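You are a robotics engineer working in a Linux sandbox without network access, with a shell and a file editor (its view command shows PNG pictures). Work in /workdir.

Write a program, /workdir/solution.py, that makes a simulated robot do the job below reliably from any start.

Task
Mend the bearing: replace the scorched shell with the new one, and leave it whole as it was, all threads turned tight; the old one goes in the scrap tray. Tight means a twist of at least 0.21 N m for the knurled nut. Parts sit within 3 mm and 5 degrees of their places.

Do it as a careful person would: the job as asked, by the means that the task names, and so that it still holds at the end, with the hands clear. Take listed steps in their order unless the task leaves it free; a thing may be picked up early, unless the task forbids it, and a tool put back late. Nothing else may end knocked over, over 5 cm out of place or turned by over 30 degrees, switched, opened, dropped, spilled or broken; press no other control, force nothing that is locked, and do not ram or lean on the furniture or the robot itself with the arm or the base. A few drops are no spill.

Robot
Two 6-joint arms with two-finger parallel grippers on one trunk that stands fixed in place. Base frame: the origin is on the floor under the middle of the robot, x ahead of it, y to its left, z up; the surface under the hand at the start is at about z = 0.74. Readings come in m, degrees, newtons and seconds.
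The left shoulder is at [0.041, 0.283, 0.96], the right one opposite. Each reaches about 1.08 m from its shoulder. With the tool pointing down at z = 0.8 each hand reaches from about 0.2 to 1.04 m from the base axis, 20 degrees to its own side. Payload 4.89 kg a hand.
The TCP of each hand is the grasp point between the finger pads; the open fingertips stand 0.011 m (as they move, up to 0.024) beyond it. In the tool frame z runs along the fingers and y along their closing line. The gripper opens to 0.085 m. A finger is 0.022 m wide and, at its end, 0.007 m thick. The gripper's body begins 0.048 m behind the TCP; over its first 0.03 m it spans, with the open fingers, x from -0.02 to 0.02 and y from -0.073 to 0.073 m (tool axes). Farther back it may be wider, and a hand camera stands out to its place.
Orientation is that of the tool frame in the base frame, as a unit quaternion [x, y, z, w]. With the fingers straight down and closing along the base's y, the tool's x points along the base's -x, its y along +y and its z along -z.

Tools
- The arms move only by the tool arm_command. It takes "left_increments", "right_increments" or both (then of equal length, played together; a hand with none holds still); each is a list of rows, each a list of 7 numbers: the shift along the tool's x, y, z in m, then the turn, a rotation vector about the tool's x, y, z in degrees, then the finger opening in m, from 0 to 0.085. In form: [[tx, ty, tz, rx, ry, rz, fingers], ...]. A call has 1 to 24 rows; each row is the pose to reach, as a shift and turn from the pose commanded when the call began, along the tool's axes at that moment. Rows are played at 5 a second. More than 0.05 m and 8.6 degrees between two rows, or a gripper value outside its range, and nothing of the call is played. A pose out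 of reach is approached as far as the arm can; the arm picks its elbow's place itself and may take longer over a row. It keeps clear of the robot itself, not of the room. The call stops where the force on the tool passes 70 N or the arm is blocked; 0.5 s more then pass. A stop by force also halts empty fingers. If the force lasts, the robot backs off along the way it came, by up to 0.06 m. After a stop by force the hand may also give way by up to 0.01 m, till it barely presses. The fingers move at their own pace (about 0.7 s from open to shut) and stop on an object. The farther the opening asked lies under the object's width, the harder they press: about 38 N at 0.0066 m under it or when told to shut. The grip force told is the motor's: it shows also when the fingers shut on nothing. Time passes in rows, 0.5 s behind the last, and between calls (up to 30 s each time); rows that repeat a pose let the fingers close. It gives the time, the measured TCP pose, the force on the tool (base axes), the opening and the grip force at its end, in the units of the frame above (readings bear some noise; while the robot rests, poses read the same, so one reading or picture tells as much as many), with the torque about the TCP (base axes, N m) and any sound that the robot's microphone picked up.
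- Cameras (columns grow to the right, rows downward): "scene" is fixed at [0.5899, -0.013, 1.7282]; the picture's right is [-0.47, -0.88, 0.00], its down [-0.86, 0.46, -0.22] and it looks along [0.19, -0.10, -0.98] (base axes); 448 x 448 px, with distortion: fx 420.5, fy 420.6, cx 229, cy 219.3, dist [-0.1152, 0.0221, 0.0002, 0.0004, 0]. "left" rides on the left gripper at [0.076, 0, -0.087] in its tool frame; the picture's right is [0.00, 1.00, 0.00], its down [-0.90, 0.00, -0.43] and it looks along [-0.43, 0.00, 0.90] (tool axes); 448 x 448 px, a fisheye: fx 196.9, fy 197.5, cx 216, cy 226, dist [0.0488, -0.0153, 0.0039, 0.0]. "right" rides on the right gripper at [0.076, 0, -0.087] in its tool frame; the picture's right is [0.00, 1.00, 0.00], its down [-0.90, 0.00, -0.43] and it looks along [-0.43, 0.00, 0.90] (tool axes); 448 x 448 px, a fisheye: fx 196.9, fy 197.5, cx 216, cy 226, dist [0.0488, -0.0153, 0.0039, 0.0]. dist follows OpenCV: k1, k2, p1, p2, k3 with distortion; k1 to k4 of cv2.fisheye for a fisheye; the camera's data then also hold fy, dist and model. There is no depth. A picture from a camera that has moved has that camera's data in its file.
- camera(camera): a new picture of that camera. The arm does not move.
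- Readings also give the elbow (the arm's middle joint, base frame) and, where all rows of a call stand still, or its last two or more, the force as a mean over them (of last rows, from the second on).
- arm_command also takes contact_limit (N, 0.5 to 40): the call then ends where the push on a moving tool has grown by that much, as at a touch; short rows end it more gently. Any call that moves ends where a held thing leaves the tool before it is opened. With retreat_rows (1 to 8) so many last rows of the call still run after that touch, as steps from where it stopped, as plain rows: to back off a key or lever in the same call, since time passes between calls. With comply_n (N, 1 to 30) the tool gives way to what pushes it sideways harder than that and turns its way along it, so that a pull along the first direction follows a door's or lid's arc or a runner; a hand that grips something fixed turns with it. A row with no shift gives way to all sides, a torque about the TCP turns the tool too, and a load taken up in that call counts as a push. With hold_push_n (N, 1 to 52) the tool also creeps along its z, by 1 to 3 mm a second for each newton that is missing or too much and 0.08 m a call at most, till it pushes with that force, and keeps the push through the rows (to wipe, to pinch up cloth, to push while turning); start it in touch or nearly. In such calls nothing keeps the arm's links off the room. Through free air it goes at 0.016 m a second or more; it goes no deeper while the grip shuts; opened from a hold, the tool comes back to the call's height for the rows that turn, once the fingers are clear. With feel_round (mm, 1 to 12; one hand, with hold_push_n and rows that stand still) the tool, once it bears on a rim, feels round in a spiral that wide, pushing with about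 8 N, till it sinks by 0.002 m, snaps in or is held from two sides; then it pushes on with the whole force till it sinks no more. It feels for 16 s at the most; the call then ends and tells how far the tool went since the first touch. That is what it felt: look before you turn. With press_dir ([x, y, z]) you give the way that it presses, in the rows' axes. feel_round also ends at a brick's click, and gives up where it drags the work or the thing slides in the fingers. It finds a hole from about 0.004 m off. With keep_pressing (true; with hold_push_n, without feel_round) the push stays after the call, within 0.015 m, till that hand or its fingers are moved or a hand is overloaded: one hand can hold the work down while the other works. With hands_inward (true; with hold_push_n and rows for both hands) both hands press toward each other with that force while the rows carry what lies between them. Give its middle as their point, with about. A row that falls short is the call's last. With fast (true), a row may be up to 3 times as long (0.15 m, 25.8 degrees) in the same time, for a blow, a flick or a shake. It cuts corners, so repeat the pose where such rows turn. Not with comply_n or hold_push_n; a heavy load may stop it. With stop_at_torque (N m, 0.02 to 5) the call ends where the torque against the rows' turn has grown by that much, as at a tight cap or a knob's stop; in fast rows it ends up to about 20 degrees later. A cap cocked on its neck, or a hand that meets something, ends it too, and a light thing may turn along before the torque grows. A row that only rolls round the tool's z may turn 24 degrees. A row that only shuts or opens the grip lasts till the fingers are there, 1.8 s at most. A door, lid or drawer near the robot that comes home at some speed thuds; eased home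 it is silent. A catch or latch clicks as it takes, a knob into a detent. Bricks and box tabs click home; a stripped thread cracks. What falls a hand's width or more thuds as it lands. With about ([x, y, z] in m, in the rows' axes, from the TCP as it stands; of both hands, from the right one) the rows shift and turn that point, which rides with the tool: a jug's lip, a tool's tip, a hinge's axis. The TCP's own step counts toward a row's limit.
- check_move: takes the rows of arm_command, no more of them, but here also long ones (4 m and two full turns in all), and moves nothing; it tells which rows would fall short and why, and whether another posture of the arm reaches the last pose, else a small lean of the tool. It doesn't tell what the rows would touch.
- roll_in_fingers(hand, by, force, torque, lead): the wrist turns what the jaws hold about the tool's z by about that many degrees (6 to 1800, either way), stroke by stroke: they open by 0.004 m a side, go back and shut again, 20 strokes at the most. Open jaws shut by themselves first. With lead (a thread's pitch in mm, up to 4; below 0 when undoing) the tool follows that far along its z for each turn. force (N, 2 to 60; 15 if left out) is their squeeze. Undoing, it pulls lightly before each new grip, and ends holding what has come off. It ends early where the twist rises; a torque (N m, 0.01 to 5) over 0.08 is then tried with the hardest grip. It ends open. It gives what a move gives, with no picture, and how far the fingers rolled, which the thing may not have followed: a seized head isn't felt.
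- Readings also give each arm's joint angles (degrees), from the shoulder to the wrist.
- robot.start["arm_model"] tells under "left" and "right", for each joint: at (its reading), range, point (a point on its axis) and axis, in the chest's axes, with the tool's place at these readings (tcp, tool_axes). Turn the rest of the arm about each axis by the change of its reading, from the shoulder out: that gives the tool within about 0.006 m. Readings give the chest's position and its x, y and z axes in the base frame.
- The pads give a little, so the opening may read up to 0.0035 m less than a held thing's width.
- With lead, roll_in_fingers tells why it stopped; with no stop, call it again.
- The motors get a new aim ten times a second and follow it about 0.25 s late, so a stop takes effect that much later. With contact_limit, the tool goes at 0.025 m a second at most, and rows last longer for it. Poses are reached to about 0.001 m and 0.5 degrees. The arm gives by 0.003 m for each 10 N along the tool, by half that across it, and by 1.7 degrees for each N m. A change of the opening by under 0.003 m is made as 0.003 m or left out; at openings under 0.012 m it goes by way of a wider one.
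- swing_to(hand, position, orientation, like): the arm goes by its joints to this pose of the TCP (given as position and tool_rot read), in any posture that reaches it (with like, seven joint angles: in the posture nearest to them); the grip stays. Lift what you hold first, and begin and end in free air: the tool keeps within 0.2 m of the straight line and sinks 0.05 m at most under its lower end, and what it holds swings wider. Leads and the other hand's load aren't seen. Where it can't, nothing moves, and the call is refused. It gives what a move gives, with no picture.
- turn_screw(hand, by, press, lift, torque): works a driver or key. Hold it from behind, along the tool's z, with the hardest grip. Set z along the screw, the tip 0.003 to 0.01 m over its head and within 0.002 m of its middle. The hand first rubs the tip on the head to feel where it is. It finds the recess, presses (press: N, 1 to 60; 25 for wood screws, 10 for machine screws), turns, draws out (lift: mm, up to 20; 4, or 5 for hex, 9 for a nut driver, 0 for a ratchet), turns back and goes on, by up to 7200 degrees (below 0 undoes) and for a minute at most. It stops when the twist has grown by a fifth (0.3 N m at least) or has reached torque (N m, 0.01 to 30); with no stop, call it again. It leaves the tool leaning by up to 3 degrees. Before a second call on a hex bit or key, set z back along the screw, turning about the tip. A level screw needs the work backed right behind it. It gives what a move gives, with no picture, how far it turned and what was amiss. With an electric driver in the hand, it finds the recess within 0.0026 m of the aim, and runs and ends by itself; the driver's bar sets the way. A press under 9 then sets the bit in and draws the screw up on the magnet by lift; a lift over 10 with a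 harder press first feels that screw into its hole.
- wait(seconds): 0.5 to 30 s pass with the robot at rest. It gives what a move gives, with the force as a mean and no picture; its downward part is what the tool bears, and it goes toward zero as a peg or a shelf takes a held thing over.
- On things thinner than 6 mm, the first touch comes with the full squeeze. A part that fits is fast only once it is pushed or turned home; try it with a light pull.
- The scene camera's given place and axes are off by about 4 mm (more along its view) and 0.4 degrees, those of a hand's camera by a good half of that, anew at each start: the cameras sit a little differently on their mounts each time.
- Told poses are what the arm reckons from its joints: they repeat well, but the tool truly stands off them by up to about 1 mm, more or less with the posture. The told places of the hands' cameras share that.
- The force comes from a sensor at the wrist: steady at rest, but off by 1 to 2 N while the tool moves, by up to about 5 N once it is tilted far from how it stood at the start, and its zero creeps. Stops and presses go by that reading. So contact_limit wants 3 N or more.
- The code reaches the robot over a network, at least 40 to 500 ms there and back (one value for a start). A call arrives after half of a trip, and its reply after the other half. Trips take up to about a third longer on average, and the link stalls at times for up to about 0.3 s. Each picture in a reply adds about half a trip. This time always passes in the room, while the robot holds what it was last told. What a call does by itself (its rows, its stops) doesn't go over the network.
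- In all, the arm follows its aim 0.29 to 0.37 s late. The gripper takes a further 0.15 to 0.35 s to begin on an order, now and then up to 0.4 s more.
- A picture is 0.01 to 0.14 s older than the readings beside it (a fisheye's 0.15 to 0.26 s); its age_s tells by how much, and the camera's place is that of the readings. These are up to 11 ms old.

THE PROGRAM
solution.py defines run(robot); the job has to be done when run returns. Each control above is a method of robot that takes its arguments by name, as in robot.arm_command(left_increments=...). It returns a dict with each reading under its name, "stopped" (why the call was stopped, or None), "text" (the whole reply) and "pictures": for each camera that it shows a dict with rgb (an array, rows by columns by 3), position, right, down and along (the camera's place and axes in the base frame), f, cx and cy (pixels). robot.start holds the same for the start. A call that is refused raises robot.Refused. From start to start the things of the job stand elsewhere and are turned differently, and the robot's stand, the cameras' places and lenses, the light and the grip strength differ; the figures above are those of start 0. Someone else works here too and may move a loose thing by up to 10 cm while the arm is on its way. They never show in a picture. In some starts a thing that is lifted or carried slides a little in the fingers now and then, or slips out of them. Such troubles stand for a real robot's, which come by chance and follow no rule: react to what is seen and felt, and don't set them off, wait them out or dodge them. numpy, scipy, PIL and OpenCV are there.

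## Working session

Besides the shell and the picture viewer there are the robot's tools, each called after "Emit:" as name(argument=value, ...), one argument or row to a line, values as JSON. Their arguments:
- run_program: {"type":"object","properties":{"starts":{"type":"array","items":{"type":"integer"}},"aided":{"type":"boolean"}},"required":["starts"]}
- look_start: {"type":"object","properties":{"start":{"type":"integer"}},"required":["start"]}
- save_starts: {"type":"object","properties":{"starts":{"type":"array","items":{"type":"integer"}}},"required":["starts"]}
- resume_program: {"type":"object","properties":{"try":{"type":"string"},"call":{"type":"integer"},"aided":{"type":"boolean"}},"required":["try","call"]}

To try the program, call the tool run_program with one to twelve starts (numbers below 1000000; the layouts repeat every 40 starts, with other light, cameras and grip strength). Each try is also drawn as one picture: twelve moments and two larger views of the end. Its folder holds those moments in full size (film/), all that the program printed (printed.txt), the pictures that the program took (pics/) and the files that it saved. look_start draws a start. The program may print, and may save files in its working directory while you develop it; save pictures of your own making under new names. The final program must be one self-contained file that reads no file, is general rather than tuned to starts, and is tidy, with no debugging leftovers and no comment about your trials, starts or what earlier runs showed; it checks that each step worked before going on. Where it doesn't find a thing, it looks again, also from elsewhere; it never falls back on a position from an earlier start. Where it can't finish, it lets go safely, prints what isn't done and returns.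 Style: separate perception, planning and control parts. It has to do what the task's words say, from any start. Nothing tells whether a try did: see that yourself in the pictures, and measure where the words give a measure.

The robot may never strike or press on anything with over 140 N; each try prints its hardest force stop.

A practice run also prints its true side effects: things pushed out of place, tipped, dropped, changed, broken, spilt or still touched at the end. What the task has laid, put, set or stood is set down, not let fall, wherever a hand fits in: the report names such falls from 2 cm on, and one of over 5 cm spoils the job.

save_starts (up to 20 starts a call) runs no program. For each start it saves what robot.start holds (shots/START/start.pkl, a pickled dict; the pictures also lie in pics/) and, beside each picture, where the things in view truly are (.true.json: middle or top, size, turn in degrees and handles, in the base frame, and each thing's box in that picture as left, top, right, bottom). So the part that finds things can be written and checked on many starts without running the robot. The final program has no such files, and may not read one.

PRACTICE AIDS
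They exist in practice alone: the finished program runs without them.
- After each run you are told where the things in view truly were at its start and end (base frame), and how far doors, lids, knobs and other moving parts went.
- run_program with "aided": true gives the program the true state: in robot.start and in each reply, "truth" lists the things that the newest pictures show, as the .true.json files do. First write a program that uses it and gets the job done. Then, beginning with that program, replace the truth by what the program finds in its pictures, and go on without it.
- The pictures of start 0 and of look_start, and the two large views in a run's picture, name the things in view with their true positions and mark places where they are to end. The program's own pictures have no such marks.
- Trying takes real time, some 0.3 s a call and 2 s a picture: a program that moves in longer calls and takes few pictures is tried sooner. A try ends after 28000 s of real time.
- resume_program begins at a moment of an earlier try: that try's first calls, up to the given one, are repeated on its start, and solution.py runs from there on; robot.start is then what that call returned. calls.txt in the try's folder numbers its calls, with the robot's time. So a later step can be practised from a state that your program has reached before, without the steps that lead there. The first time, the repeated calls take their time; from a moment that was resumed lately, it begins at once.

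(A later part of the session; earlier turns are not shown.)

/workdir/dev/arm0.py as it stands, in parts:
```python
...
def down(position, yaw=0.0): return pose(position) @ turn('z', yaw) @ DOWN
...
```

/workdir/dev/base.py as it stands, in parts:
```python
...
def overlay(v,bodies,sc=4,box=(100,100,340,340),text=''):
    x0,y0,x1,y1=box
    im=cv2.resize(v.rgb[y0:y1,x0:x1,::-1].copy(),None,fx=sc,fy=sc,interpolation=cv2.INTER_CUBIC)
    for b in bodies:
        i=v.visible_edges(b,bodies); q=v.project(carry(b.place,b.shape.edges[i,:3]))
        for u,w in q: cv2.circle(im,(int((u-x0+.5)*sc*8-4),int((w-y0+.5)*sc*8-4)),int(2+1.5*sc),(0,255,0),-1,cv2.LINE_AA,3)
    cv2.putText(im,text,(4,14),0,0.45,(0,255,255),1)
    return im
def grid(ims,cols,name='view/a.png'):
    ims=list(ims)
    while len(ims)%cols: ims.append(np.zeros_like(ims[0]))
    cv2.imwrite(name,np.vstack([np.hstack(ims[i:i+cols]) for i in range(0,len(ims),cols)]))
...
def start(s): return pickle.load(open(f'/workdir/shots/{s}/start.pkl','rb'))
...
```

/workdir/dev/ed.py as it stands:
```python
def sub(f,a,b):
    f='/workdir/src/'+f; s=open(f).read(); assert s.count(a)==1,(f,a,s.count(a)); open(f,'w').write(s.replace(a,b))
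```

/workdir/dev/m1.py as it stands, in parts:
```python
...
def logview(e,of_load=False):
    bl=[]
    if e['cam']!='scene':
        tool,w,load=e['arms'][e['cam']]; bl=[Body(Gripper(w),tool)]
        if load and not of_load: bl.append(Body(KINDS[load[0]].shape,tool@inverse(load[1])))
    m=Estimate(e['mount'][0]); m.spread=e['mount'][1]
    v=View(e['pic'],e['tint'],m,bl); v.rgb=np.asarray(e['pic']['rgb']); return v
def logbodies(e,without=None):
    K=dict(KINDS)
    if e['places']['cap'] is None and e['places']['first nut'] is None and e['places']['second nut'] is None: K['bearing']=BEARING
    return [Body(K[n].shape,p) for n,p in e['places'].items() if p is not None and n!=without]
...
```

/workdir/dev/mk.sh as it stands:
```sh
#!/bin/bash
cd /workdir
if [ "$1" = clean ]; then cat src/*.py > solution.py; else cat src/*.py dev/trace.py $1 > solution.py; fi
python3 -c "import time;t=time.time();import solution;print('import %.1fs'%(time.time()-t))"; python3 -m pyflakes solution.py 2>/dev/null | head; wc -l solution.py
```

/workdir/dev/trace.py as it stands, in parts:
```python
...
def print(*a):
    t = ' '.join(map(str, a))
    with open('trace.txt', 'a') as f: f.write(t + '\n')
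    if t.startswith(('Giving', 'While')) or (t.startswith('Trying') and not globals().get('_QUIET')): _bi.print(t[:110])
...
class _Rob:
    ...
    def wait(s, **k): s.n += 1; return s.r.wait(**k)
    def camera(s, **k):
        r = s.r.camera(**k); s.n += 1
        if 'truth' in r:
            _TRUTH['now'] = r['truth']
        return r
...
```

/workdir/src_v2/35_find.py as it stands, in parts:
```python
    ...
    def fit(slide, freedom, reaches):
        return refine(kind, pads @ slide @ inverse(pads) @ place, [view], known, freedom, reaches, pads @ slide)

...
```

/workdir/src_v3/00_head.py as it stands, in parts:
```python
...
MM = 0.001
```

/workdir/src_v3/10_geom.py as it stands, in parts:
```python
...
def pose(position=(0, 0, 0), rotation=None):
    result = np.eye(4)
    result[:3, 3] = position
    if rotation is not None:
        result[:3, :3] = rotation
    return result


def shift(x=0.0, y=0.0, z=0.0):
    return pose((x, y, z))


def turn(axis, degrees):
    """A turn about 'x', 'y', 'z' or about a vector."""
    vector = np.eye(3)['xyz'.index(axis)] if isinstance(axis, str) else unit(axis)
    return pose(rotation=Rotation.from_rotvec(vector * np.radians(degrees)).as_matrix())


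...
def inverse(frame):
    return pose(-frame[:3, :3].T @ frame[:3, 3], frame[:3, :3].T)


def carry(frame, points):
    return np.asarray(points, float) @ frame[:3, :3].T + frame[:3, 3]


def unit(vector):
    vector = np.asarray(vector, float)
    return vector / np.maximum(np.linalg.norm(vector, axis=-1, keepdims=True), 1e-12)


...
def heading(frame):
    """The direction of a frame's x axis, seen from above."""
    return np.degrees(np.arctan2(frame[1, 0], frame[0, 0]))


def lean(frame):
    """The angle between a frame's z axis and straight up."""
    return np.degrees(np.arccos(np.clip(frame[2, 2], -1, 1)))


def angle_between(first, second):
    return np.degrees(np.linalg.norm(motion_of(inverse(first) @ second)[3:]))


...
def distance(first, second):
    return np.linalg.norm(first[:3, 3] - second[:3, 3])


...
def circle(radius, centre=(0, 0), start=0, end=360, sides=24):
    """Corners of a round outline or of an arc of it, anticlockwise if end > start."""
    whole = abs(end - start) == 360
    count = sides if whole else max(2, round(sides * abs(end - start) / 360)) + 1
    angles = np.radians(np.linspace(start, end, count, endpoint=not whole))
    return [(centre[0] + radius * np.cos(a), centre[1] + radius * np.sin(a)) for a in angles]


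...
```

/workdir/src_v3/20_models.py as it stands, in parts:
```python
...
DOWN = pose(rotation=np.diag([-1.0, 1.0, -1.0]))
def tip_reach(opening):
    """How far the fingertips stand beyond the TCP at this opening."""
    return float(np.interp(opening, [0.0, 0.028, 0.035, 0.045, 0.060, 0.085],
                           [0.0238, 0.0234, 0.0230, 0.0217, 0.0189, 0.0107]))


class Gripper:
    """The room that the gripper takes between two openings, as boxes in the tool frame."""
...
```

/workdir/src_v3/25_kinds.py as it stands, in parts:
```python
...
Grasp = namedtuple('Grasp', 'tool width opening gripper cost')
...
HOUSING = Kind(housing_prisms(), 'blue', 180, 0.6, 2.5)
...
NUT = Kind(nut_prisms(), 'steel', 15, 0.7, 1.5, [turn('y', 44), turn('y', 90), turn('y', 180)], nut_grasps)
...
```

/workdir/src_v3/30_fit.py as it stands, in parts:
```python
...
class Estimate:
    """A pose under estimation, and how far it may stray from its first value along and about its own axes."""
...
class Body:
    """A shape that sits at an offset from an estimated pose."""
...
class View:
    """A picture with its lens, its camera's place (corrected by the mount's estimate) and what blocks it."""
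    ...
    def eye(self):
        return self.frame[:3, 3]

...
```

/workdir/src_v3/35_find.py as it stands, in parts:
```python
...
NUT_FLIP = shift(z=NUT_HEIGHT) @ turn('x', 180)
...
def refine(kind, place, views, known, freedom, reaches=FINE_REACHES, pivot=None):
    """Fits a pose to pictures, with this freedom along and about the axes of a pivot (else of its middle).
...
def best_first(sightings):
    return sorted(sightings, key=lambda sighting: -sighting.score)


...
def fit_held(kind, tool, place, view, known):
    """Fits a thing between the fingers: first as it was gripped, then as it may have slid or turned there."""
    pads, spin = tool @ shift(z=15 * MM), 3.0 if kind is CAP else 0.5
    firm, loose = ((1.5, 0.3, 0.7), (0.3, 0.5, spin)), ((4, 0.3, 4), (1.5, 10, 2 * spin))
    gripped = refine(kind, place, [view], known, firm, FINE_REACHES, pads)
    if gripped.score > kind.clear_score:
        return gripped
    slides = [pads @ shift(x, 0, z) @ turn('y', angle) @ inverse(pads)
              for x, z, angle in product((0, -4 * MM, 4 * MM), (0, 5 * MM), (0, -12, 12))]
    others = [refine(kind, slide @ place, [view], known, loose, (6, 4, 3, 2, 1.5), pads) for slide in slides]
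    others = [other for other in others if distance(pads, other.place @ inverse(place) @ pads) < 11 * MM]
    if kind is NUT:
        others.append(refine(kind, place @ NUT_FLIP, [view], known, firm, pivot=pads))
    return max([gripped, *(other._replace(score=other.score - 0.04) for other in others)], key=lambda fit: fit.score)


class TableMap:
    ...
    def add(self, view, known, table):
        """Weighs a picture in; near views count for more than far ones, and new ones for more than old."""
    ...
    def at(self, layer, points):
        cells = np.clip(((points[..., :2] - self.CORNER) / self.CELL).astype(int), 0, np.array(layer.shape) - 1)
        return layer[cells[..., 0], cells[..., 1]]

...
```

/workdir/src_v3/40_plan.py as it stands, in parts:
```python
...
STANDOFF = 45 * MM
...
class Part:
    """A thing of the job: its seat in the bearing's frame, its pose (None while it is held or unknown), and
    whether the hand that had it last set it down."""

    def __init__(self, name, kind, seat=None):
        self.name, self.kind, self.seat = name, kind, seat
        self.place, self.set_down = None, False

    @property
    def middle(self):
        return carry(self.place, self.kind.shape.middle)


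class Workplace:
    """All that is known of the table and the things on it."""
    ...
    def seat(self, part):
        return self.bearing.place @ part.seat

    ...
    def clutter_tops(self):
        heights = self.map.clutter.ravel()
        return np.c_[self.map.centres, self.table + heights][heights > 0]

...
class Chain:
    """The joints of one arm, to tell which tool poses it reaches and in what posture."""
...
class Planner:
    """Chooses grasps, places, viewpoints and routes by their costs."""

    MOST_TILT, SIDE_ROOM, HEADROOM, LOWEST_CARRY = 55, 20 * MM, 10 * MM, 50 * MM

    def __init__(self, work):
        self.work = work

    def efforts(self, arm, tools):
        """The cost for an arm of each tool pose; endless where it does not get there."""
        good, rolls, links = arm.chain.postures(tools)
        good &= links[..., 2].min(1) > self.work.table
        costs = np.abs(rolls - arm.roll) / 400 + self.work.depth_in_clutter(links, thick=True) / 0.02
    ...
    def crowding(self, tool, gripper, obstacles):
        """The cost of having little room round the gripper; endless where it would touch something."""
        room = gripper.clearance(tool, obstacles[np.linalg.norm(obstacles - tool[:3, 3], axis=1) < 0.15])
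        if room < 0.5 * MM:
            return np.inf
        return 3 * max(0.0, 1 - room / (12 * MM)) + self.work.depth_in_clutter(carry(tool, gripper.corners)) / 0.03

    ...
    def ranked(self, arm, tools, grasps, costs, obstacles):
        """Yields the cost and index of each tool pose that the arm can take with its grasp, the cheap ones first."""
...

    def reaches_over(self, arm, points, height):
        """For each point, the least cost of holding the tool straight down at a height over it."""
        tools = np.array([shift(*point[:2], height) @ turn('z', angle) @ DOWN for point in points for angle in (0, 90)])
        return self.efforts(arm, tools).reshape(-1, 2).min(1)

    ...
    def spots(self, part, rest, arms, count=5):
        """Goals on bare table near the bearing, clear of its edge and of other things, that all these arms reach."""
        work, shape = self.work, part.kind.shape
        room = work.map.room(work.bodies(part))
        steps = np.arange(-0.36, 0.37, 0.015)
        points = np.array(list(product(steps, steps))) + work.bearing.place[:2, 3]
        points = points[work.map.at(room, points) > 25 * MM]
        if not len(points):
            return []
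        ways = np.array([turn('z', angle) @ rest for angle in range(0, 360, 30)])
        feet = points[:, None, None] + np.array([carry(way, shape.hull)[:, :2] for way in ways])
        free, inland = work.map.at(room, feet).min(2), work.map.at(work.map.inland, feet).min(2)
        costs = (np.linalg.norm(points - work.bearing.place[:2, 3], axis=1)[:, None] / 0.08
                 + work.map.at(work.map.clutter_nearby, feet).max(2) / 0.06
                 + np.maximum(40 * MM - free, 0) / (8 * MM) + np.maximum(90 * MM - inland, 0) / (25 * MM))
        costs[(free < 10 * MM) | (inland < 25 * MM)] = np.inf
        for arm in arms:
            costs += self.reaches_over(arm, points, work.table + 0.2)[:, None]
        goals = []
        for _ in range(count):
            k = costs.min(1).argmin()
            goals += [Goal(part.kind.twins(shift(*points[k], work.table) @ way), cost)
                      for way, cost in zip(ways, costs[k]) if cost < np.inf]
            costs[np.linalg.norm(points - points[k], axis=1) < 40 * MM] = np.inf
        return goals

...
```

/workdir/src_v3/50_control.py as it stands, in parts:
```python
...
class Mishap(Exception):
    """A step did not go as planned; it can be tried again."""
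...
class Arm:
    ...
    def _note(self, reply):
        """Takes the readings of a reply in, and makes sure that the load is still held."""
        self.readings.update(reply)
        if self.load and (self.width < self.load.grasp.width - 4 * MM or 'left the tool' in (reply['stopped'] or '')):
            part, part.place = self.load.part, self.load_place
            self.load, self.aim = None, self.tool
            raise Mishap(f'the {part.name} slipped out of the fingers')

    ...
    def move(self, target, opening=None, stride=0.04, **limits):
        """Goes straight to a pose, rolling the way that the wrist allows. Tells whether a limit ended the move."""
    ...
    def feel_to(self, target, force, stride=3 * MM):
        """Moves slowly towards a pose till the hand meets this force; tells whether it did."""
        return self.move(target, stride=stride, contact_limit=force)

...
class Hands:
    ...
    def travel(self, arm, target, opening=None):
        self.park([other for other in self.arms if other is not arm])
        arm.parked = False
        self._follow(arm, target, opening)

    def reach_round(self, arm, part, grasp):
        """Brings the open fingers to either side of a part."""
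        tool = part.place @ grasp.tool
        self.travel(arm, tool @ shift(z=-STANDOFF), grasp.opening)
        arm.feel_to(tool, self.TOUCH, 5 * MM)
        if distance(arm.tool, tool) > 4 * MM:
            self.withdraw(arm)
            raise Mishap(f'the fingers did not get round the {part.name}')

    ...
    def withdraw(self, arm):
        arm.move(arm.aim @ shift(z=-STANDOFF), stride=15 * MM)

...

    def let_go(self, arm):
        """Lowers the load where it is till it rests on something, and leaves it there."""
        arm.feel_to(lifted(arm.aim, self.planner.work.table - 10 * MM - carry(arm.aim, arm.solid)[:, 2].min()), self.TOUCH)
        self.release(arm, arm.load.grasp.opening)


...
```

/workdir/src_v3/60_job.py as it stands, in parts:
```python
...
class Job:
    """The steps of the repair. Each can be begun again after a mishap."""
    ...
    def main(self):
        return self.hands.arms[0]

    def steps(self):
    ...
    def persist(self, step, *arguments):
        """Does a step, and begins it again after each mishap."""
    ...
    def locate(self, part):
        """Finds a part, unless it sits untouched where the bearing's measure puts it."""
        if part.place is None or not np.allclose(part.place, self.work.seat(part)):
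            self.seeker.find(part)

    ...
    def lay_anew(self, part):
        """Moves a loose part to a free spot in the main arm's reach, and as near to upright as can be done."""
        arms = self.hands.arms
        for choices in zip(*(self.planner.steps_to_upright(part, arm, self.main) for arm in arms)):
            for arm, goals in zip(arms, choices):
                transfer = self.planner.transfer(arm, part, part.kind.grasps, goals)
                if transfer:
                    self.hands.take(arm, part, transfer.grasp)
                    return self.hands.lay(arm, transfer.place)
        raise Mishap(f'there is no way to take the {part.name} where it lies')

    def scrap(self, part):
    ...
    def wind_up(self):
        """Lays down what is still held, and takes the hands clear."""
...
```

```bash
cd /workdir; cat > /tmp/e.py <<'EOF'
exec(open('dev/ed.py').read())
sub('35_find.py','''    others = [other for other in others if distance(pads, other.place @ inverse(place) @ pads) < 11 * MM]
    if kind is NUT:
        others.append(refine(kind, place @ NUT_FLIP, [view], known, firm, pivot=pads))
    return max([gripped, *(other._replace(score=other.score - 0.04) for other in others)], key=lambda fit: fit.score)
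''','''    others = [other._replace(score=other.score - angle_between(place, other.place) / 100) for other in others
              if distance(pads, other.place @ inverse(place) @ pads) < 11 * MM]
    if kind is NUT:
        others.append(refine(kind, place @ NUT_FLIP, [view], known, firm, pivot=pads))
    return best_first([gripped, *(other._replace(score=other.score - 0.04) for other in others)])[0]
''')
sub('35_find.py','''    """Fits a thing between the fingers: first as it was gripped, then as it may have slid or turned there."""''',
'''    """Fits a thing between the fingers: first as it was gripped, then as it may have slid or turned there.
    The more a pose is turned, the better the picture has to bear it out."""''')
sub('50_control.py','''        if self.load and (self.width < self.load.grasp.width - 4 * MM or 'left the tool' in (reply['stopped'] or '')):
''','''        if self.load and (self.width < max(self.load.grasp.width - 4 * MM, self.opening + 1.5 * MM)
                          or 'left the tool' in (reply['stopped'] or '')):
''')
sub('40_plan.py','''    """A thing of the job: its seat in the bearing's frame, its pose (None while it is held or unknown), and
    whether the hand that had it last set it down."""''','''    """A thing of the job: its seat in the bearing's frame, its pose (None while it is held or unknown),
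    whether a hand has been at it, and whether the hand that had it last set it down."""''')
sub('40_plan.py','''        self.place, self.set_down = None, False
''','''        self.place, self.touched, self.set_down = None, False, False
''')
sub('50_control.py','''        self.travel(arm, tool @ shift(z=-STANDOFF), grasp.opening)
        arm.feel_to''','''        self.travel(arm, tool @ shift(z=-STANDOFF), grasp.opening)
        part.touched = True
        arm.feel_to''')
sub('60_job.py','''        if part.place is None or not np.allclose(part.place, self.work.seat(part)):
''','''        if part.touched:
''')
EOF
python3 /tmp/e.py; grep -n "Trying\|sighting cap\|transfer\|Giving" runs/014_start26/trace.txt | tail -32 | cut -c1-170; grep -n "Trying\|sighting.*nut\|Giving" runs/014_start31/trace.txt | cut -c1-190 | head -50; cat dev/v1.py dev/r1.py
```

```text
526:  transfer left cap None (0.0s)
527:  transfer right cap None (0.0s)
528:  transfer left cap None (0.0s)
529:  transfer right cap None (0.0s)
530:  transfer left cap None (0.0s)
531:  transfer right cap None (0.0s)
532:Trying again: there is no way to take the cap where it lies.
535:  sighting cap 0.47F mid [865.9, 14.8, 764.6] h-57 l62 ['[0.877, 0.022, 0.759] y-57 t119'] next ['0.47'] (4.0s)
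555:  sighting cap 0.68F mid [876.9, 22.3, 758.6] h123 l118 ['[0.877, 0.022, 0.759] y-57 t119'] next ['0.53'] (6.5s)
556:  transfer left cap None (0.0s)
557:  transfer left cap None (0.0s)
558:  transfer right cap None (0.0s)
559:  transfer left cap None (0.0s)
560:  transfer right cap None (0.0s)
561:  transfer left cap None (0.0s)
562:  transfer right cap None (0.0s)
563:  transfer left cap None (0.0s)
564:  transfer right cap None (0.0s)
565:Trying again: there is no way to take the cap where it lies.
568:  sighting cap 0.72F mid [877.2, 22.3, 757.9] h123 l118 ['[0.877, 0.022, 0.759] y-57 t119'] next ['0.48'] (4.7s)
588:  sighting cap 0.68F mid [876.9, 22.3, 758.8] h123 l118 ['[0.877, 0.022, 0.759] y-57 t119'] next ['0.53'] (7.6s)
589:  transfer left cap None (0.0s)
590:  transfer left cap None (0.0s)
591:  transfer right cap None (0.0s)
592:  transfer left cap None (0.0s)
593:  transfer right cap None (0.0s)
594:  transfer left cap None (0.0s)
595:  transfer right cap None (0.0s)
596:  transfer left cap None (0.0s)
597:  transfer right cap None (0.0s)
598:Trying again: there is no way to take the cap where it lies.
599:Giving up: it failed too often. Not done: put the cap on; screw the first nut on tight; screw the second nut on tight; check that the first nut is still tight; check 
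65:Trying again: the first nut slipped out of the fingers.
69:  sighting first nut 0.77L mid [729.4, 52.3, 748.4] h-168 l180 ['[0.81, 0.032, 0.824] y-90 t0', '[0.73, 0.052, 0.748] y-48 t180'] next ['0.74'] (4.0s)
92:  sighting first nut 0.67L mid [729.6, 52.3, 748.4] h-169 l180 ['[0.81, 0.032, 0.824] y-90 t0', '[0.73, 0.052, 0.748] y-48 t180'] next ['0.64'] (6.1s)
132:Trying again: the second nut slipped out of the fingers.
136:  sighting second nut 0.81F mid [808.2, 35.6, 831.1] h-62 l25 ['[0.81, 0.032, 0.832] y61 t0', '[0.73, 0.052, 0.748] y-48 t180'] next ['0.73'] (3.0s)
156:  sighting second nut 0.67S mid [809.8, 32.5, 831.5] h90 l1 ['[0.81, 0.032, 0.832] y61 t0', '[0.73, 0.052, 0.748] y-48 t180'] next ['0.52'] (5.9s)
198:Trying again: the scorched shell slipped out of the fingers.
276:Trying again: the cap slipped out of the fingers.
316:  sighting first nut 0.62L mid [729.4, 52.4, 748.4] h-178 l180 ['[0.69, -0.01, 0.748] y51 t0', '[0.73, 0.052, 0.748] y-48 t180'] next ['0.60'] (7.9s)
340:  sighting first nut 0.63L mid [729.7, 52.4, 748.4] h173 l180 ['[0.69, -0.01, 0.748] y51 t0', '[0.73, 0.052, 0.748] y-48 t180'] next ['0.61'] (7.8s)
362:  sighting first nut 0.68L mid [729.6, 52.3, 748.4] h-176 l180 ['[0.69, -0.01, 0.748] y51 t0', '[0.73, 0.052, 0.748] y-48 t180'] next ['0.64'] (3.6s)
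376:Trying again: the first nut slipped out of the fingers.
380:  sighting first nut 0.84L mid [715.6, 29.8, 748.4] h-174 l180 ['[0.69, -0.01, 0.748] y51 t0', '[0.716, 0.03, 0.748] y-59 t180'] next ['0.79'] (4.9s)
404:  sighting first nut 0.69L mid [715.4, 30.1, 748.4] h-177 l180 ['[0.69, -0.01, 0.748] y51 t0', '[0.716, 0.03, 0.748] y-59 t180'] next ['0.67'] (9.6s)
422:  sighting first nut 0.60L mid [674.5, 67.6, 753.7] h120 l90 ['[0.69, -0.01, 0.748] y51 t0', '[0.675, 0.066, 0.754] y-60 t90'] next ['0.41'] (5.7s)
444:  sighting first nut 0.64L mid [674.8, 67.4, 753.7] h120 l90 ['[0.69, -0.01, 0.748] y51 t0', '[0.675, 0.066, 0.754] y-60 t90'] next ['0.40'] (5.2s)
465:  sighting first nut 0.65L mid [674.7, 67.6, 753.7] h-151 l90 ['[0.69, -0.01, 0.748] y51 t0', '[0.675, 0.066, 0.754] y-60 t90'] next ['0.49'] (7.8s)
482:  sighting first nut 0.84L mid [720.4, 66.6, 748.4] h-6 l0 ['[0.69, -0.01, 0.748] y51 t0', '[0.721, 0.066, 0.748] y12 t0'] next ['0.51'] (4.8s)
553:  sighting second nut 0.90L mid [689.7, -8.9, 748.4] h9 l0 ['[0.69, -0.01, 0.748] y51 t0', '[0.81, -0.052, 0.824] y-127 t0'] next ['0.51'] (5.0s)
570:Trying again: the second nut does not show in the fingers as it should.
580:  sighting second nut 0.36L mid [741.4, 13.1, 753.7] h32 l90 ['[0.743, 0.015, 0.752] y47 t44', '[0.81, -0.052, 0.824] y-127 t0'] next ['0.30'] (11.3s)
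595:  sighting second nut 0.37L mid [742.7, 15.5, 752.1] h10 l44 ['[0.743, 0.015, 0.752] y47 t44', '[0.81, -0.052, 0.824] y-127 t0'] next ['0.33'] (8.7s)
612:  sighting second nut 0.52L mid [745.6, 15.9, 748.4] h178 l180 ['[0.743, 0.015, 0.752] y47 t44', '[0.81, -0.052, 0.824] y-127 t0'] next ['0.52'] (4.7s)
633:  sighting second nut 0.51L mid [742.4, 14.9, 752.1] h22 l44 ['[0.743, 0.015, 0.752] y47 t44', '[0.81, -0.052, 0.824] y-127 t0'] next ['0.45'] (7.8s)
645:Trying again: there is no way to take the second nut where it lies.
648:  sighting second nut 0.64L mid [743.8, 14.1, 752.1] h33 l44 ['[0.743, 0.015, 0.752] y47 t44', '[0.81, -0.052, 0.824] y-127 t0'] next ['0.52'] (11.5s)
669:  sighting second nut 0.57L mid [743.4, 14.5, 752.1] h30 l44 ['[0.743, 0.015, 0.752] y47 t44', '[0.81, -0.052, 0.824] y-127 t0'] next ['0.41'] (9.6s)
688:  sighting second nut 0.63L mid [742.8, 14.2, 752.1] h-72 l44 ['[0.743, 0.015, 0.752] y47 t44', '[0.81, -0.052, 0.824] y-127 t0'] next ['0.47'] (5.0s)
700:Trying again: there is no way to take the second nut where it lies.
703:  sighting second nut 0.65L mid [743.4, 13.9, 752.1] h35 l44 ['[0.743, 0.015, 0.752] y47 t44', '[0.81, -0.052, 0.824] y-127 t0'] next ['0.62'] (6.0s)
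725:  sighting second nut 0.52L mid [743.3, 14.5, 752.1] h32 l44 ['[0.743, 0.015, 0.752] y47 t44', '[0.81, -0.052, 0.824] y-127 t0'] next ['0.49'] (11.8s)
746:  sighting second nut 0.51L mid [743.2, 15.1, 752.1] h31 l44 ['[0.743, 0.015, 0.752] y47 t44', '[0.81, -0.052, 0.824] y-127 t0'] next ['0.37'] (8.1s)
765:  sighting second nut 0.55L mid [742.9, 15.0, 752.1] h-73 l44 ['[0.743, 0.015, 0.752] y47 t44', '[0.81, -0.052, 0.824] y-127 t0'] next ['0.41'] (11.5s)
777:Trying again: there is no way to take the second nut where it lies.
780:  sighting second nut 0.44L mid [743.3, 14.6, 752.1] h-73 l44 ['[0.743, 0.015, 0.752] y47 t44', '[0.81, -0.052, 0.824] y-127 t0'] next ['0.35'] (9.1s)
800:  sighting second nut 0.53L mid [742.0, 14.5, 752.1] h-83 l44 ['[0.743, 0.015, 0.752] y47 t44', '[0.81, -0.052, 0.824] y-127 t0'] next ['0.37'] (10.6s)
820:  sighting second nut 0.48L mid [744.8, 14.3, 752.1] h-75 l44 ['[0.743, 0.015, 0.752] y47 t44', '[0.81, -0.052, 0.824] y-127 t0'] next ['0.39'] (9.0s)
841:  sighting second nut 0.60L mid [742.3, 15.7, 752.1] h8 l44 ['[0.743, 0.015, 0.752] y47 t44', '[0.81, -0.052, 0.824] y-127 t0'] next ['0.59'] (7.9s)
859:  sighting second nut 0.62L mid [704.8, 50.3, 752.1] h-81 l44 ['[0.706, 0.05, 0.752] y54 t45', '[0.81, -0.052, 0.824] y-127 t0'] next ['0.56'] (5.9s)
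880:  sighting second nut 0.62L mid [705.0, 50.5, 752.1] h-79 l44 ['[0.706, 0.05, 0.752] y54 t45', '[0.81, -0.052, 0.824] y-127 t0'] next ['0.42'] (12.1s)
901:  sighting second nut 0.64L mid [705.7, 50.2, 752.1] h8 l44 ['[0.706, 0.05, 0.752] y54 t45', '[0.81, -0.052, 0.824] y-127 t0'] next ['0.44'] (7.5s)
918:  sighting second nut 0.89L mid [704.9, 52.0, 748.4] h-35 l0 ['[0.705, 0.051, 0.748] y87 t0', '[0.81, -0.052, 0.824] y-127 t0'] next ['0.52'] (4.6s)
# whole pictures from a log: python3 dev/v1.py run view [view...]
exec(open('dev/m1.py').read().split("if __name__")[0])
run=sys.argv[1]; L=pickle.load(open(f'runs/{run}/log.pkl','rb')); ims=[]
for k in map(int,sys.argv[2:]):
    e=L[k]; v=logview(e); im=overlay(v,[],1,(0,0,448,448),str(k)); ims.append(cv2.resize(im,None,fx=1.3,fy=1.3,interpolation=cv2.INTER_CUBIC))
grid(ims,min(3,len(ims)))
# replay close looks from logs: python3 dev/r1.py run part view [view...]
exec(open('dev/m1.py').read().split("if __name__")[0])
run,name=sys.argv[1:3]; L=pickle.load(open(f'runs/{run}/log.pkl','rb'))
w=Workplace(); part=[p for p in w.parts if p.name==name][0]
for k,e in enumerate(L[:6]): w.map.add(logview(e),logbodies(e if k else L[1]),e['table'])
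sk=Seeker.__new__(Seeker); sk.work=w; views=[]; S=[]; ims=[]
for k in map(int,sys.argv[3:]):
    e=L[k]; w.table=e['table']; w.bearing.kind=HOUSING
    for p in w.parts: p.place=e['places'][p.name]
    v=logview(e); 
    if views and L[kp]['cam']==e['cam']: v.mount=views[-1].mount
    views.append(v); kp=k
    pt=part.middle if not S else carry(S[0].place,part.kind.shape.middle)
    t0=time.time(); S=sk.sightings(part,views,pt,S)
    tn={'cap':'bearing cap','first nut':'knurled nut','second nut':'knurled nut'}.get(name,name)
    print(k,'%.1fs'%(time.time()-t0),[(t['centre'],t['yaw'],t['tilt']) for t in e['truth'] or [] if t['name']==tn and 'centre' in t])
    for s in S: print('   %.2f'%s.score,np.round(carry(s.place,part.kind.shape.middle)*1000,1),'h%.0f l%.0f'%(heading(s.place),lean(s.place)),s.freedom)
    c=np.clip(v.project(pt[None])[0].astype(int),70,378)
    ims.append(overlay(v,[Body(part.kind.shape,s.place) for s in S[:1]],4,(c[0]-70,c[1]-70,c[0]+70,c[1]+70),str(k)))
grid(ims,min(3,len(ims)))
```

```bash
cd /workdir; sed -n 560,600p runs/014_start26/trace.txt | grep "view"; sed -n 645,700p runs/014_start31/trace.txt | grep view; cat > dev/v2.py <<'EOF'
# pictures from several logs: python3 dev/v2.py run:view ...
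exec(open('dev/m1.py').read().split("if __name__")[0])
ims=[]
for a in sys.argv[1:]:
    run,k=a.split(':'); L=pickle.load(open(f'runs/{run}/log.pkl','rb'))
    e=L[int(k)]; v=logview(e); im=overlay(v,[],1,(0,0,448,448),a); ims.append(cv2.resize(im,None,fx=1.3,fy=1.3,interpolation=cv2.INTER_CUBIC))
grid(ims,min(3,len(ims)))
EOF
python3 dev/v2.py 014_start26:-1 014_start26:-2 014_start31:41
```

```text
  view 42 (#332) left
  view 43 (#336) left
  view 42 (#406) left
  view 43 (#410) left
  view 44 (#413) left
```

View /workdir/view/a.png

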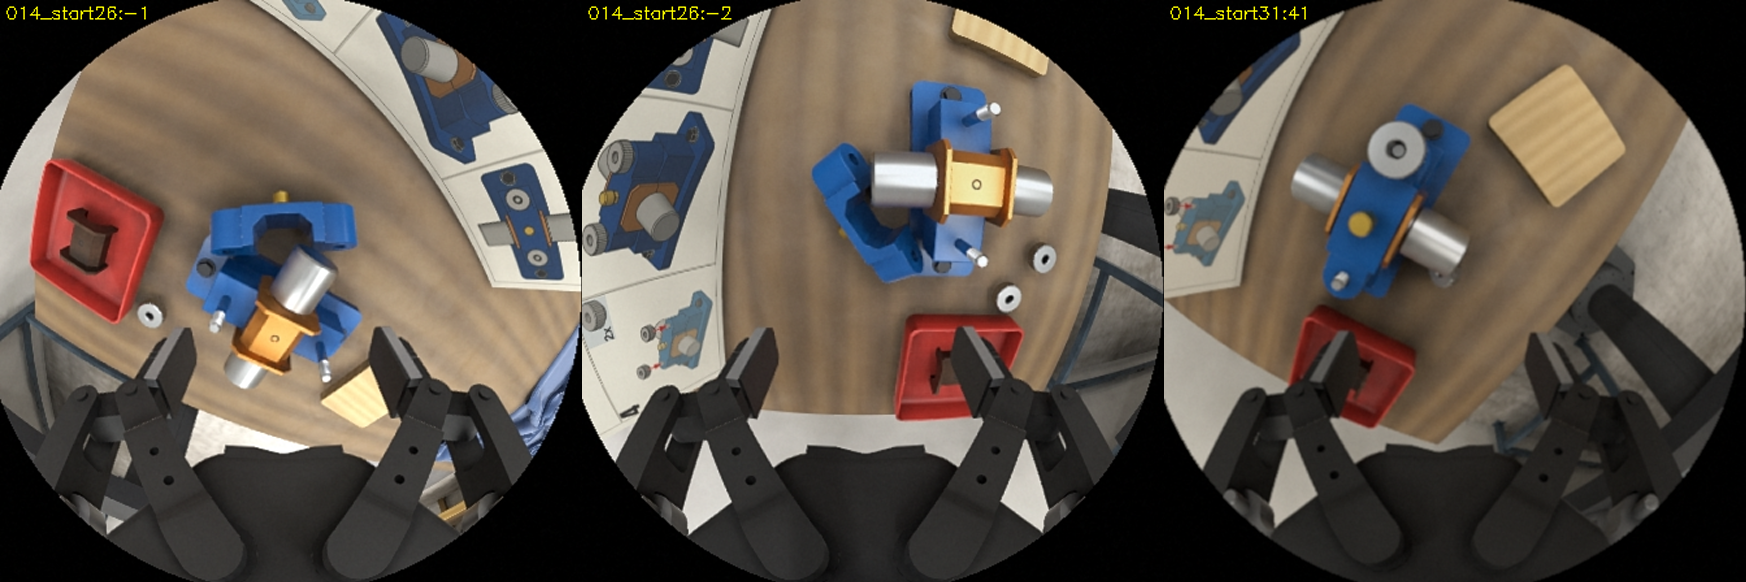

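```bash
cd /workdir; cat > /tmp/e.py <<'EOF'
exec(open('dev/ed.py').read())
sub('40_plan.py','''    def reaches_over(self, arm, points, height):''','''    def pushes_clear(self, part):
        """Yields the level pushes that would bring a part away from other things, each with its cost."""
        work, points = self.work, carry(part.place, part.kind.shape.outline)
        others = np.vstack([work.obstacles(part), work.clutter_tops()])
        others = KDTree(others[others[:, 2] > points[:, 2].min() + 3 * MM])
        for x, y in circle(self.PUSH, sides=12):
            push = np.array([x, y, 0])
            closeness = [np.maximum(1 - others.query(points + share * push)[0] / (40 * MM), 0).mean()
                         for share in (0, 0.3, 0.6, 1)]
            if closeness[-1] < closeness[0] and work.map.at(work.map.inland, points + push).min() > 30 * MM:
                yield push, 8 * sum(closeness)

    def shove(self, arm, part):
        """The tool poses between which shut fingers best push a part clear of other things, or None."""
        shut = Grasp(None, 0.0, 0.0, Gripper(0.0), 0.0)
        points, obstacles = carry(part.place, part.kind.shape.outline), self.work.obstacles(part)
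        tilts = [np.eye(4)] + [turn((x, y, 0), 25) for x, y in circle(1.0, sides=4)]
        ways = []
        for (push, cost), aside in product(self.pushes_clear(part), (-40 * MM, -20 * MM, 0, 20 * MM, 40 * MM)):
            lane = pose(part.middle) @ turn('z', np.degrees(np.arctan2(push[1], push[0]))) @ shift(y=aside)
            met = carry(inverse(lane), points)
            met = met[np.abs(met[:, 1]) < 4 * MM]
            for height, tilt, roll in product((7 * MM, 16 * MM) if len(met) else (), tilts, range(0, 360, 90)):
                tips = lane @ shift(met[:, 0].min() - 16 * MM, 0, met[:, 2].min() + height)
                tool = tips @ tilt @ turn('z', roll) @ DOWN @ shift(z=-tip_reach(0))
                ways.append((tool, push, cost + abs(aside) / (30 * MM) + height / (10 * MM)))
        tools, costs = np.reshape([way[0] for way in ways], (-1, 4, 4)), np.array([way[2] for way in ways])
        for _, k in self.ranked(arm, tools, [shut] * len(ways), costs, self.work.obstacles()):
            path = [pose(share * ways[k][1]) @ tools[k] for share in (0.3, 0.6, 1)]
            if all(self.crowding(tool, shut.gripper, obstacles) < np.inf for tool in path):
                return tools[k], path[-1]
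        return None

    def reaches_over(self, arm, points, height):''')
sub('40_plan.py','''    MOST_TILT, SIDE_ROOM, HEADROOM, LOWEST_CARRY = 55, 20 * MM, 10 * MM, 50 * MM
''','''    MOST_TILT, SIDE_ROOM, HEADROOM, LOWEST_CARRY, PUSH = 55, 20 * MM, 10 * MM, 50 * MM, 40 * MM
''')
sub('50_control.py','''    def let_go(self, arm):''','''    def shove(self, arm, part, start, end):
        """Pushes a part along gently, with the fingers shut."""
        self.travel(arm, start @ shift(z=-STANDOFF), 0.0)
        part.touched, part.set_down = True, False
        if not arm.feel_to(start, self.TOUCH, 5 * MM):
            arm.feel_to(end, self.TOUCH)
            part.place = pose(arm.aim[:3, 3] - start[:3, 3]) @ part.place
            arm.move(pose(4 * MM * unit(start[:3, 3] - end[:3, 3])) @ arm.aim)
        self.withdraw(arm)

    def let_go(self, arm):''')
sub('60_job.py','''        raise Mishap(f'there is no way to take the {part.name} where it lies')
''','''        for arm in arms:
            way = self.planner.shove(arm, part)
            if way:
                self.hands.shove(arm, part, *way)
                break
        raise Mishap(f'there was no way to take the {part.name} where it lay')
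''')
sub('60_job.py','''        """Moves a loose part to a free spot in the main arm's reach, and as near to upright as can be done."""''',
'''        """Moves a loose part to a free spot in the main arm's reach, and as near to upright as can be done.
        A part that no hand gets round is pushed clear for the next try."""''')
EOF
python3 /tmp/e.py
cat > dev/sh1.py <<'EOF'
exec(open('dev/m1.py').read().split("if __name__")[0])
class FA: pass
for run,k,name in (('014_start26',43,'cap'),('014_start31',44,'second nut')):
    L=pickle.load(open(f'runs/{run}/log.pkl','rb')); w=Workplace(); part=[p for p in w.parts if p.name==name][0]
    for j,e in enumerate(L[:k]): w.map.add(logview(e),logbodies(e if j else L[1]),e['table'])
    e=L[k]; w.table=e['table']; w.bearing.kind=HOUSING
    for p in w.parts: p.place=e['places'][p.name]
    part.place=e['found'][0][0]
    arm=FA(); arm.chain=Chain(start(int(run.split('start')[1])),'left'); arm.roll=0
    pl=Planner(w); t0=time.time()
    print([(np.round(p[:2]*1000).tolist(),round(c,1)) for p,c in pl.pushes_clear(part)])
    r=pl.shove(arm,part); print(run,np.round(part.middle*1000,1),time.time()-t0)
    if r:
        for T in r: print('  tips',np.round(carry(T,(0,0,tip_reach(0)))*1000,1),'lean',lean(T@DOWN),heading(T@DOWN))
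EOF
python3 dev/sh1.py
```

```text
[([40.0, 0.0], np.float64(5.9)), ([35.0, 20.0], np.float64(6.1)), ([20.0, 35.0], np.float64(7.5)), ([0.0, 40.0], np.float64(10.9)), ([-0.0, -40.0], np.float64(13.4)), ([20.0, -35.0], np.float64(9.9)), ([35.0, -20.0], np.float64(7.1))]
014_start26 [876.9  22.3 758.8] 5.021209955215454
  tips [814.4  62.3 759.5] lean 24.99999999999999 -6.574110219002481e-16
  tips [854.4  62.3 759.5] lean 24.99999999999999 -6.574110219002481e-16
[([0.0, 40.0], np.float64(6.8)), ([-20.0, 35.0], np.float64(4.8)), ([-35.0, 20.0], np.float64(4.8)), ([-40.0, 0.0], np.float64(5.3)), ([-35.0, -20.0], np.float64(6.8)), ([-20.0, -35.0], np.float64(10.2))]
014_start31 [742.8  14.2 752.1] 1.8974361419677734
  tips [766.4  23.7 766.7] lean 24.99999999999999 59.99999999999999
  tips [731.7  43.7 766.7] lean 24.99999999999999 59.99999999999999
```

```bash
cd /workdir; cat > dev/resume.py <<'EOF'

# ---- development harness: goes on from a logged view ----
def run(robot):
    import json
    c = json.load(open('/workdir/dev/resume.json')); L = _pk.load(open('/workdir/runs/%s/log.pkl' % c['run'], 'rb'))
    rob = _Rob(robot); st = dict(_pk.load(open('/workdir/shots/%d/start.pkl' % (int(c['run'].split('start')[1]) % 40), 'rb')))
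    st.update({k: v for k, v in robot.wait(seconds=0.5).items() if k != 'pictures'}); rob.start = st
    job = Job(rob); w = job.work; e = L[c['view']]
    K = {p.name: p.kind for p in w.parts}; K['bearing'] = HOUSING
    for j, x in enumerate(L[:c['view']]):
        if j in (0, 2, 3, 4, 5) or j > c['view'] - 3:
            m = Estimate(x['mount'][0]); bl = [] if x['cam'] == 'scene' else [Body(Gripper(x['arms'][x['cam']][1]), x['arms'][x['cam']][0])]
            w.map.add(View(x['pic'], x['tint'], m, bl), [Body(K[n].shape, p) for n, p in (x if j else L[1])['places'].items() if p is not None], x['table'])
    w.table = e['table']; w.bearing.kind = HOUSING
    for p in w.parts: p.place, p.touched = e['places'][p.name], True
    job.hands.arms.sort(key=lambda a: a.hand != e['cam'])
    job.main.camera.mount = Estimate(e['mount'][0]); job.main.camera.tint = e['tint']; job.hands.arms[1].parked = True
    try:
        for name, step, arguments in job.steps()[c['step']:c['last']]:
            job.persist(step, *arguments); print('Done:', name)
        job.wind_up()
    finally: _pk.dump(_LOG, open('log.pkl', 'wb'))
EOF
ls shots | tr '\n' ' '; echo '{"run":"014_start26","view":43,"step":6,"last":7}' > dev/resume.json; dev/mk.sh dev/resume.py; grep -n "camera" runs/014_start26/calls.txt | tail -3;  grep -n "camera" runs/014_start31/calls.txt | sed -n 43,46p
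```

```text
0 1 10 11 12 13 14 15 16 17 18 19 2 20 21 22 23 24 25 26 27 28 29 3 30 31 32 33 34 35 36 37 38 39 4 5 6 7 8 9 import 4.2s
2131 solution.py
329:329 854.5 s camera
332:332 873.9 s camera
336:336 888.5 s camera
406:406 980.1 s camera
410:410 999.3 s camera
413:413 1013.5 s camera
416:416 1046.0 s camera
```

Emit:
resume_program(
  try="014_start26",
  call=336,
  aided=true,
)

```text
start 26: the program crashed; ended at 1194 s after 89 calls; force stops 0; side effects: none; picture: runs/015_start26/film.png
truly, at the start (base frame, m): new shell middle [0.754, -0.252, 0.761], turned 107.0 degrees; bearing cap middle [0.81, -0.01, 0.808], turned -90.0 degrees; knurled nut middle [0.81, 0.032, 0.824], turned -90.0 degrees; knurled nut middle [0.81, -0.052, 0.824], turned -90.0 degrees; scorched shell middle [0.81, -0.01, 0.8], turned -90.0 degrees; scrap tray top [0.78, 0.175, 0.744], turned -90.0 degrees; parts board middle [0.754, -0.172, 0.747], turned -103.0 degrees; scrap tray middle [0.78, 0.175, 0.756], turned -90.0 degrees
truly, at the end (base frame, m): new shell middle [0.81, -0.01, 0.8], turned 90.0 degrees; bearing cap middle [0.887, 0.001, 0.758], turned -66.0 degrees; knurled nut middle [0.737, 0.092, 0.748], turned -3.0 degrees; knurled nut middle [0.705, 0.05, 0.748], turned 29.0 degrees; scorched shell middle [0.779, 0.179, 0.758], turned -92.0 degrees; scrap tray top [0.78, 0.179, 0.744], turned -92.0 degrees; scrap tray middle [0.78, 0.179, 0.756], turned -92.0 degrees; parts board middle [0.754, -0.172, 0.747], turned -103.0 degrees; leaflet middle [1.088, -0.032, 0.873], turned -104.0 degrees
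Trying again: there was no way to take the cap where it lay.
Trying again: there was no way to take the cap where it lay.
Trying again: there was no way to take the cap where it lay.
Trying again: there was no way to take the cap where it lay.
Trying again: there was no way to take the cap where it lay.
Trying again: there was no way to take the cap where it lay.
Traceback (most recent call last):
  File "solution.py", line 2129, in run
    job.persist(step, *arguments); print('Done:', name)
    ~~~~~~~~~~~^^^^^^^^^^^^^^^^^^
  File "solution.py", line 1819, in persist
    raise Unfinished('it failed too often')
<run_path>.Unfinished: it failed too often
```

```bash
cd /workdir; grep -v "joint fit\|transfer" runs/015_start26/trace.txt | cut -c1-200 | head -70
```

```text
    #1 891.9 l n1 [842.0 2.5 870.4] h-150.1 l0.1 j6 -131 F[0.3, 0.8, -0.7] Mz0.01 w85.2 g0   
  view 0 (#3) left
  sighting cap 0.49F mid [879.6, 23.8, 758.9] h122 l107 ['[0.877, 0.022, 0.759] y-57 t119'] next ['0.33'] (3.9s)
    #4 901.8 l n16 [861.4 33.3 870.6] h-26.2 l0.2 j6 -9 F[0.4, -0.2, -0.2] Mz0.02 w85.2 g0   
    #5 905.6 l n15 [879.5 63.2 870.9] h90.0 l0.2 j6 105 F[0.2, 0.4, -0.5] Mz0.02 w85.2 g0   
  view 1 (#7) left
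  sighting cap 0.69F mid [876.9, 22.5, 758.6] h123 l118 ['[0.877, 0.022, 0.759] y-57 t119'] next ['0.53'] (6.1s)
    #8 926.0 l n1 [879.3 63.2 878.9] h89.8 l0.2 j6 105 F[-0.4, 0.9, -1.0] Mz0.01 w85.2 g0   
    #9 929.3 l n12 [814.0 90.9 879.3] h0.2 l25.3 j6 8 F[-0.2, 0.1, -1.5] Mz0.02 w85.2 g0   
    #10 931.2 l n2 [814.6 91.2 820.9] h0.1 l25.0 j6 8 F[0.4, 0.2, -0.8] Mz-0.02 w0.0 g27   
    #11 934.2 l n9 [814.1 73.3 782.0] h0.1 l25.0 j6 9 F[-0.4, 0.2, -0.4] Mz0.04 w0.0 g27 {'contact': 5.0} stopped in row 9 (left hand): CONTACT; the commanded p 
    #12 935.7 l n3 [814.4 92.4 822.3] h0.1 l25.0 j6 8 F[-0.6, 0.3, -1.8] Mz0.02 w0.0 g27   
Trying again: there was no way to take the cap where it lay.
    #13 937.0 l n2 [813.8 92.2 879.4] h0.1 l24.8 j6 8 F[-0.5, 0.3, -1.3] Mz0.02 w0.0 g27   
    #14 940.4 l n12 [876.2 61.8 879.3] h89.8 l0.2 j6 105 F[-0.4, 1.1, -0.7] Mz0.02 w0.0 g27   
    #15 942.1 l n1 [876.7 62.4 869.8] h89.8 l0.1 j6 105 F[0.0, 0.0, -0.3] Mz0.02 w84.8 g0   
  view 2 (#17) left
  sighting cap 0.73F mid [877.2, 22.4, 758.0] h123 l118 ['[0.877, 0.022, 0.759] y-57 t119'] next ['0.35'] (4.0s)
    #18 952.0 l n16 [859.4 31.9 870.4] h-34.2 l0.3 j6 -17 F[0.1, 0.7, -0.7] Mz0.02 w84.8 g0   
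    #19 956.0 l n15 [842.2 2.3 870.1] h-150.2 l0.2 j6 -131 F[0.6, 0.4, -0.5] Mz0.02 w84.8 g0   
  view 3 (#21) left
  sighting cap 0.67F mid [876.9, 22.4, 758.9] h123 l118 ['[0.877, 0.022, 0.759] y-57 t119'] next ['0.52'] (6.1s)
    #22 975.3 l n1 [842.1 2.4 879.7] h-150.0 l0.1 j6 -131 F[-0.3, 0.7, -1.1] Mz0.02 w84.8 g0   
    #23 980.4 l n20 [813.9 91.4 879.6] h0.1 l25.0 j6 8 F[-0.6, 0.2, -1.3] Mz0.03 w84.8 g0   
    #24 982.3 l n2 [814.4 91.4 821.6] h-0.1 l25.1 j6 8 F[-0.3, -0.1, -1.0] Mz0.03 w0.0 g29   
    #25 985.0 l n9 [814.3 73.1 781.9] h-0.1 l25.1 j6 9 F[-0.3, -0.1, 0.5] Mz0.04 w0.0 g28 {'contact': 5.0}  
    #26 986.4 l n14 [817.0 73.1 782.1] h0.0 l25.1 j6 9 F[1.6, 0.9, 1.6] Mz0.03 w0.0 g29 {'contact': 5.0} stopped in row 3 (left hand): CONTACT; the commanded p 
    #27 987.5 l n1 [812.9 73.1 782.1] h0.0 l25.1 j6 9 F[1.1, 1.0, 1.2] Mz0.01 w0.0 g28   
    #28 989.0 l n3 [811.8 91.9 821.9] h0.0 l25.1 j6 8 F[-0.8, -0.2, -1.2] Mz0.02 w0.0 g29   
Trying again: there was no way to take the cap where it lay.
    #29 990.4 l n2 [812.3 91.6 878.8] h0.0 l25.0 j6 8 F[-0.1, 0.6, -1.5] Mz0.02 w0.0 g29   
    #30 993.8 l n12 [878.8 62.4 879.5] h90.2 l0.1 j6 105 F[-0.4, 0.5, -0.9] Mz-0.01 w0.0 g29   
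    #31 995.5 l n1 [879.5 62.3 870.2] h90.0 l0.1 j6 105 F[-0.3, 0.5, -0.5] Mz0.03 w85.2 g0   
  view 4 (#33) left
  sighting cap 0.44F mid [878.6, 23.1, 758.2] h121 l111 ['[0.877, 0.022, 0.759] y-57 t119'] next ['0.37'] (3.9s)
    #34 1005.3 l n16 [861.1 31.6 870.4] h-33.9 l0.1 j6 -17 F[-0.1, 1.1, -0.1] Mz0.02 w85.2 g0   
    #35 1009.2 l n15 [844.5 2.9 870.2] h-150.0 l0.1 j6 -131 F[-0.2, 1.1, -0.4] Mz0.02 w85.2 g0   
  view 5 (#37) left
  sighting cap 0.70F mid [876.9, 22.4, 758.8] h123 l118 ['[0.877, 0.022, 0.759] y-57 t119'] next ['0.54'] (5.7s)
    #38 1029.2 l n1 [844.4 3.1 878.9] h-149.9 l0.1 j6 -131 F[0.2, 0.7, -1.3] Mz0.00 w85.2 g0   
    #39 1034.1 l n20 [814.3 91.7 879.8] h0.1 l25.4 j6 8 F[-0.2, 0.1, -0.7] Mz0.02 w85.2 g0   
    #40 1036.0 l n2 [814.0 91.6 821.7] h-0.1 l25.0 j6 7 F[0.1, 0.3, -1.3] Mz0.01 w0.0 g29   
    #41 1039.2 l n10 [814.1 73.1 781.8] h-0.1 l25.0 j6 9 F[-0.6, 0.1, 0.1] Mz0.05 w0.0 g28 {'contact': 5.0} stopped in row 10 (left hand): CONTACT; the commanded  
    #42 1040.7 l n3 [814.2 92.5 823.0] h-0.1 l25.0 j6 7 F[-0.5, -0.1, -1.5] Mz0.03 w0.0 g29   
Trying again: there was no way to take the cap where it lay.
    #43 1042.1 l n2 [814.3 92.4 878.6] h-0.1 l25.0 j6 7 F[-0.3, 0.7, -1.3] Mz0.01 w0.0 g29   
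    #44 1045.4 l n12 [876.8 62.4 879.2] h90.0 l0.1 j6 105 F[0.5, 0.3, -0.6] Mz0.01 w0.0 g29   
    #45 1047.1 l n1 [876.4 62.3 870.1] h90.0 l0.3 j6 105 F[-0.2, 0.7, -0.5] Mz0.04 w85.2 g0   
  view 6 (#47) left
  sighting cap 0.72F mid [877.1, 22.6, 758.0] h123 l118 ['[0.877, 0.022, 0.759] y-57 t119'] next ['0.41'] (4.1s)
    #48 1057.0 l n15 [859.6 32.3 870.2] h-30.1 l0.2 j6 -13 F[0.5, 0.8, 0.1] Mz0.02 w85.2 g0   
    #49 1060.9 l n15 [842.3 2.6 869.7] h-150.0 l0.1 j6 -131 F[-0.2, 0.9, -1.0] Mz0.01 w85.2 g0   
  view 7 (#51) left
  sighting cap 0.68F mid [876.9, 22.5, 759.1] h123 l118 ['[0.877, 0.022, 0.759] y-57 t119'] next ['0.52'] (5.8s)
    #52 1080.2 l n1 [842.5 2.5 879.0] h-149.7 l0.1 j6 -130 F[-0.3, 1.2, -1.4] Mz0.00 w85.2 g0   
    #53 1085.1 l n20 [814.7 91.7 879.6] h-0.0 l25.3 j6 8 F[0.0, -0.4, -1.3] Mz0.00 w85.2 g0   
    #54 1087.0 l n2 [814.2 91.4 822.3] h-0.2 l24.8 j6 7 F[-0.5, 0.2, -0.6] Mz0.03 w0.0 g26   
    #55 1090.0 l n10 [814.6 73.0 781.8] h-0.2 l24.8 j6 9 F[-0.6, 2.8, 0.9] Mz0.01 w0.0 g26 {'contact': 5.0}  
    #56 1091.2 l n14 [815.4 72.9 781.9] h-0.2 l24.8 j6 9 F[0.6, 1.7, 1.3] Mz0.05 w0.0 g26 {'contact': 5.0} stopped in row 2 (left hand): CONTACT; the commanded p 
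    #57 1092.3 l n1 [811.7 72.9 782.2] h-0.2 l24.8 j6 9 F[1.4, 1.6, 1.3] Mz0.02 w0.0 g26   
    #58 1093.8 l n3 [811.6 92.1 822.2] h-0.2 l24.8 j6 7 F[-0.3, -0.2, -0.8] Mz0.00 w0.0 g26   
Trying again: there was no way to take the cap where it lay.
    #59 1095.2 l n2 [811.5 91.8 878.9] h-0.2 l24.8 j6 8 F[-0.4, 0.3, -1.9] Mz0.01 w0.0 g26   
    #60 1098.5 l n12 [877.3 62.4 878.8] h90.2 l0.3 j6 105 F[-0.9, 1.0, -0.2] Mz0.05 w0.0 g26   
    #61 1100.3 l n1 [878.0 62.4 870.1] h90.2 l0.3 j6 105 F[-0.3, 0.7, -0.3] Mz0.02 w85.2 g0   
  view 8 (#63) left
  sighting cap 0.61F mid [877.2, 22.3, 757.7] h123 l117 ['[0.877, 0.022, 0.759] y-57 t119'] next ['0.36'] (3.0s)
    #64 1109.0 l n15 [859.8 32.7 870.2] h-29.8 l0.0 j6 -13 F[-0.2, 0.8, -0.5] Mz0.01 w85.2 g0   
    #65 1112.9 l n15 [843.0 2.7 870.4] h-149.8 l0.1 j6 -130 F[0.3, 1.2, -0.3] Mz0.02 w85.2 g0   
  view 9 (#67) left
```

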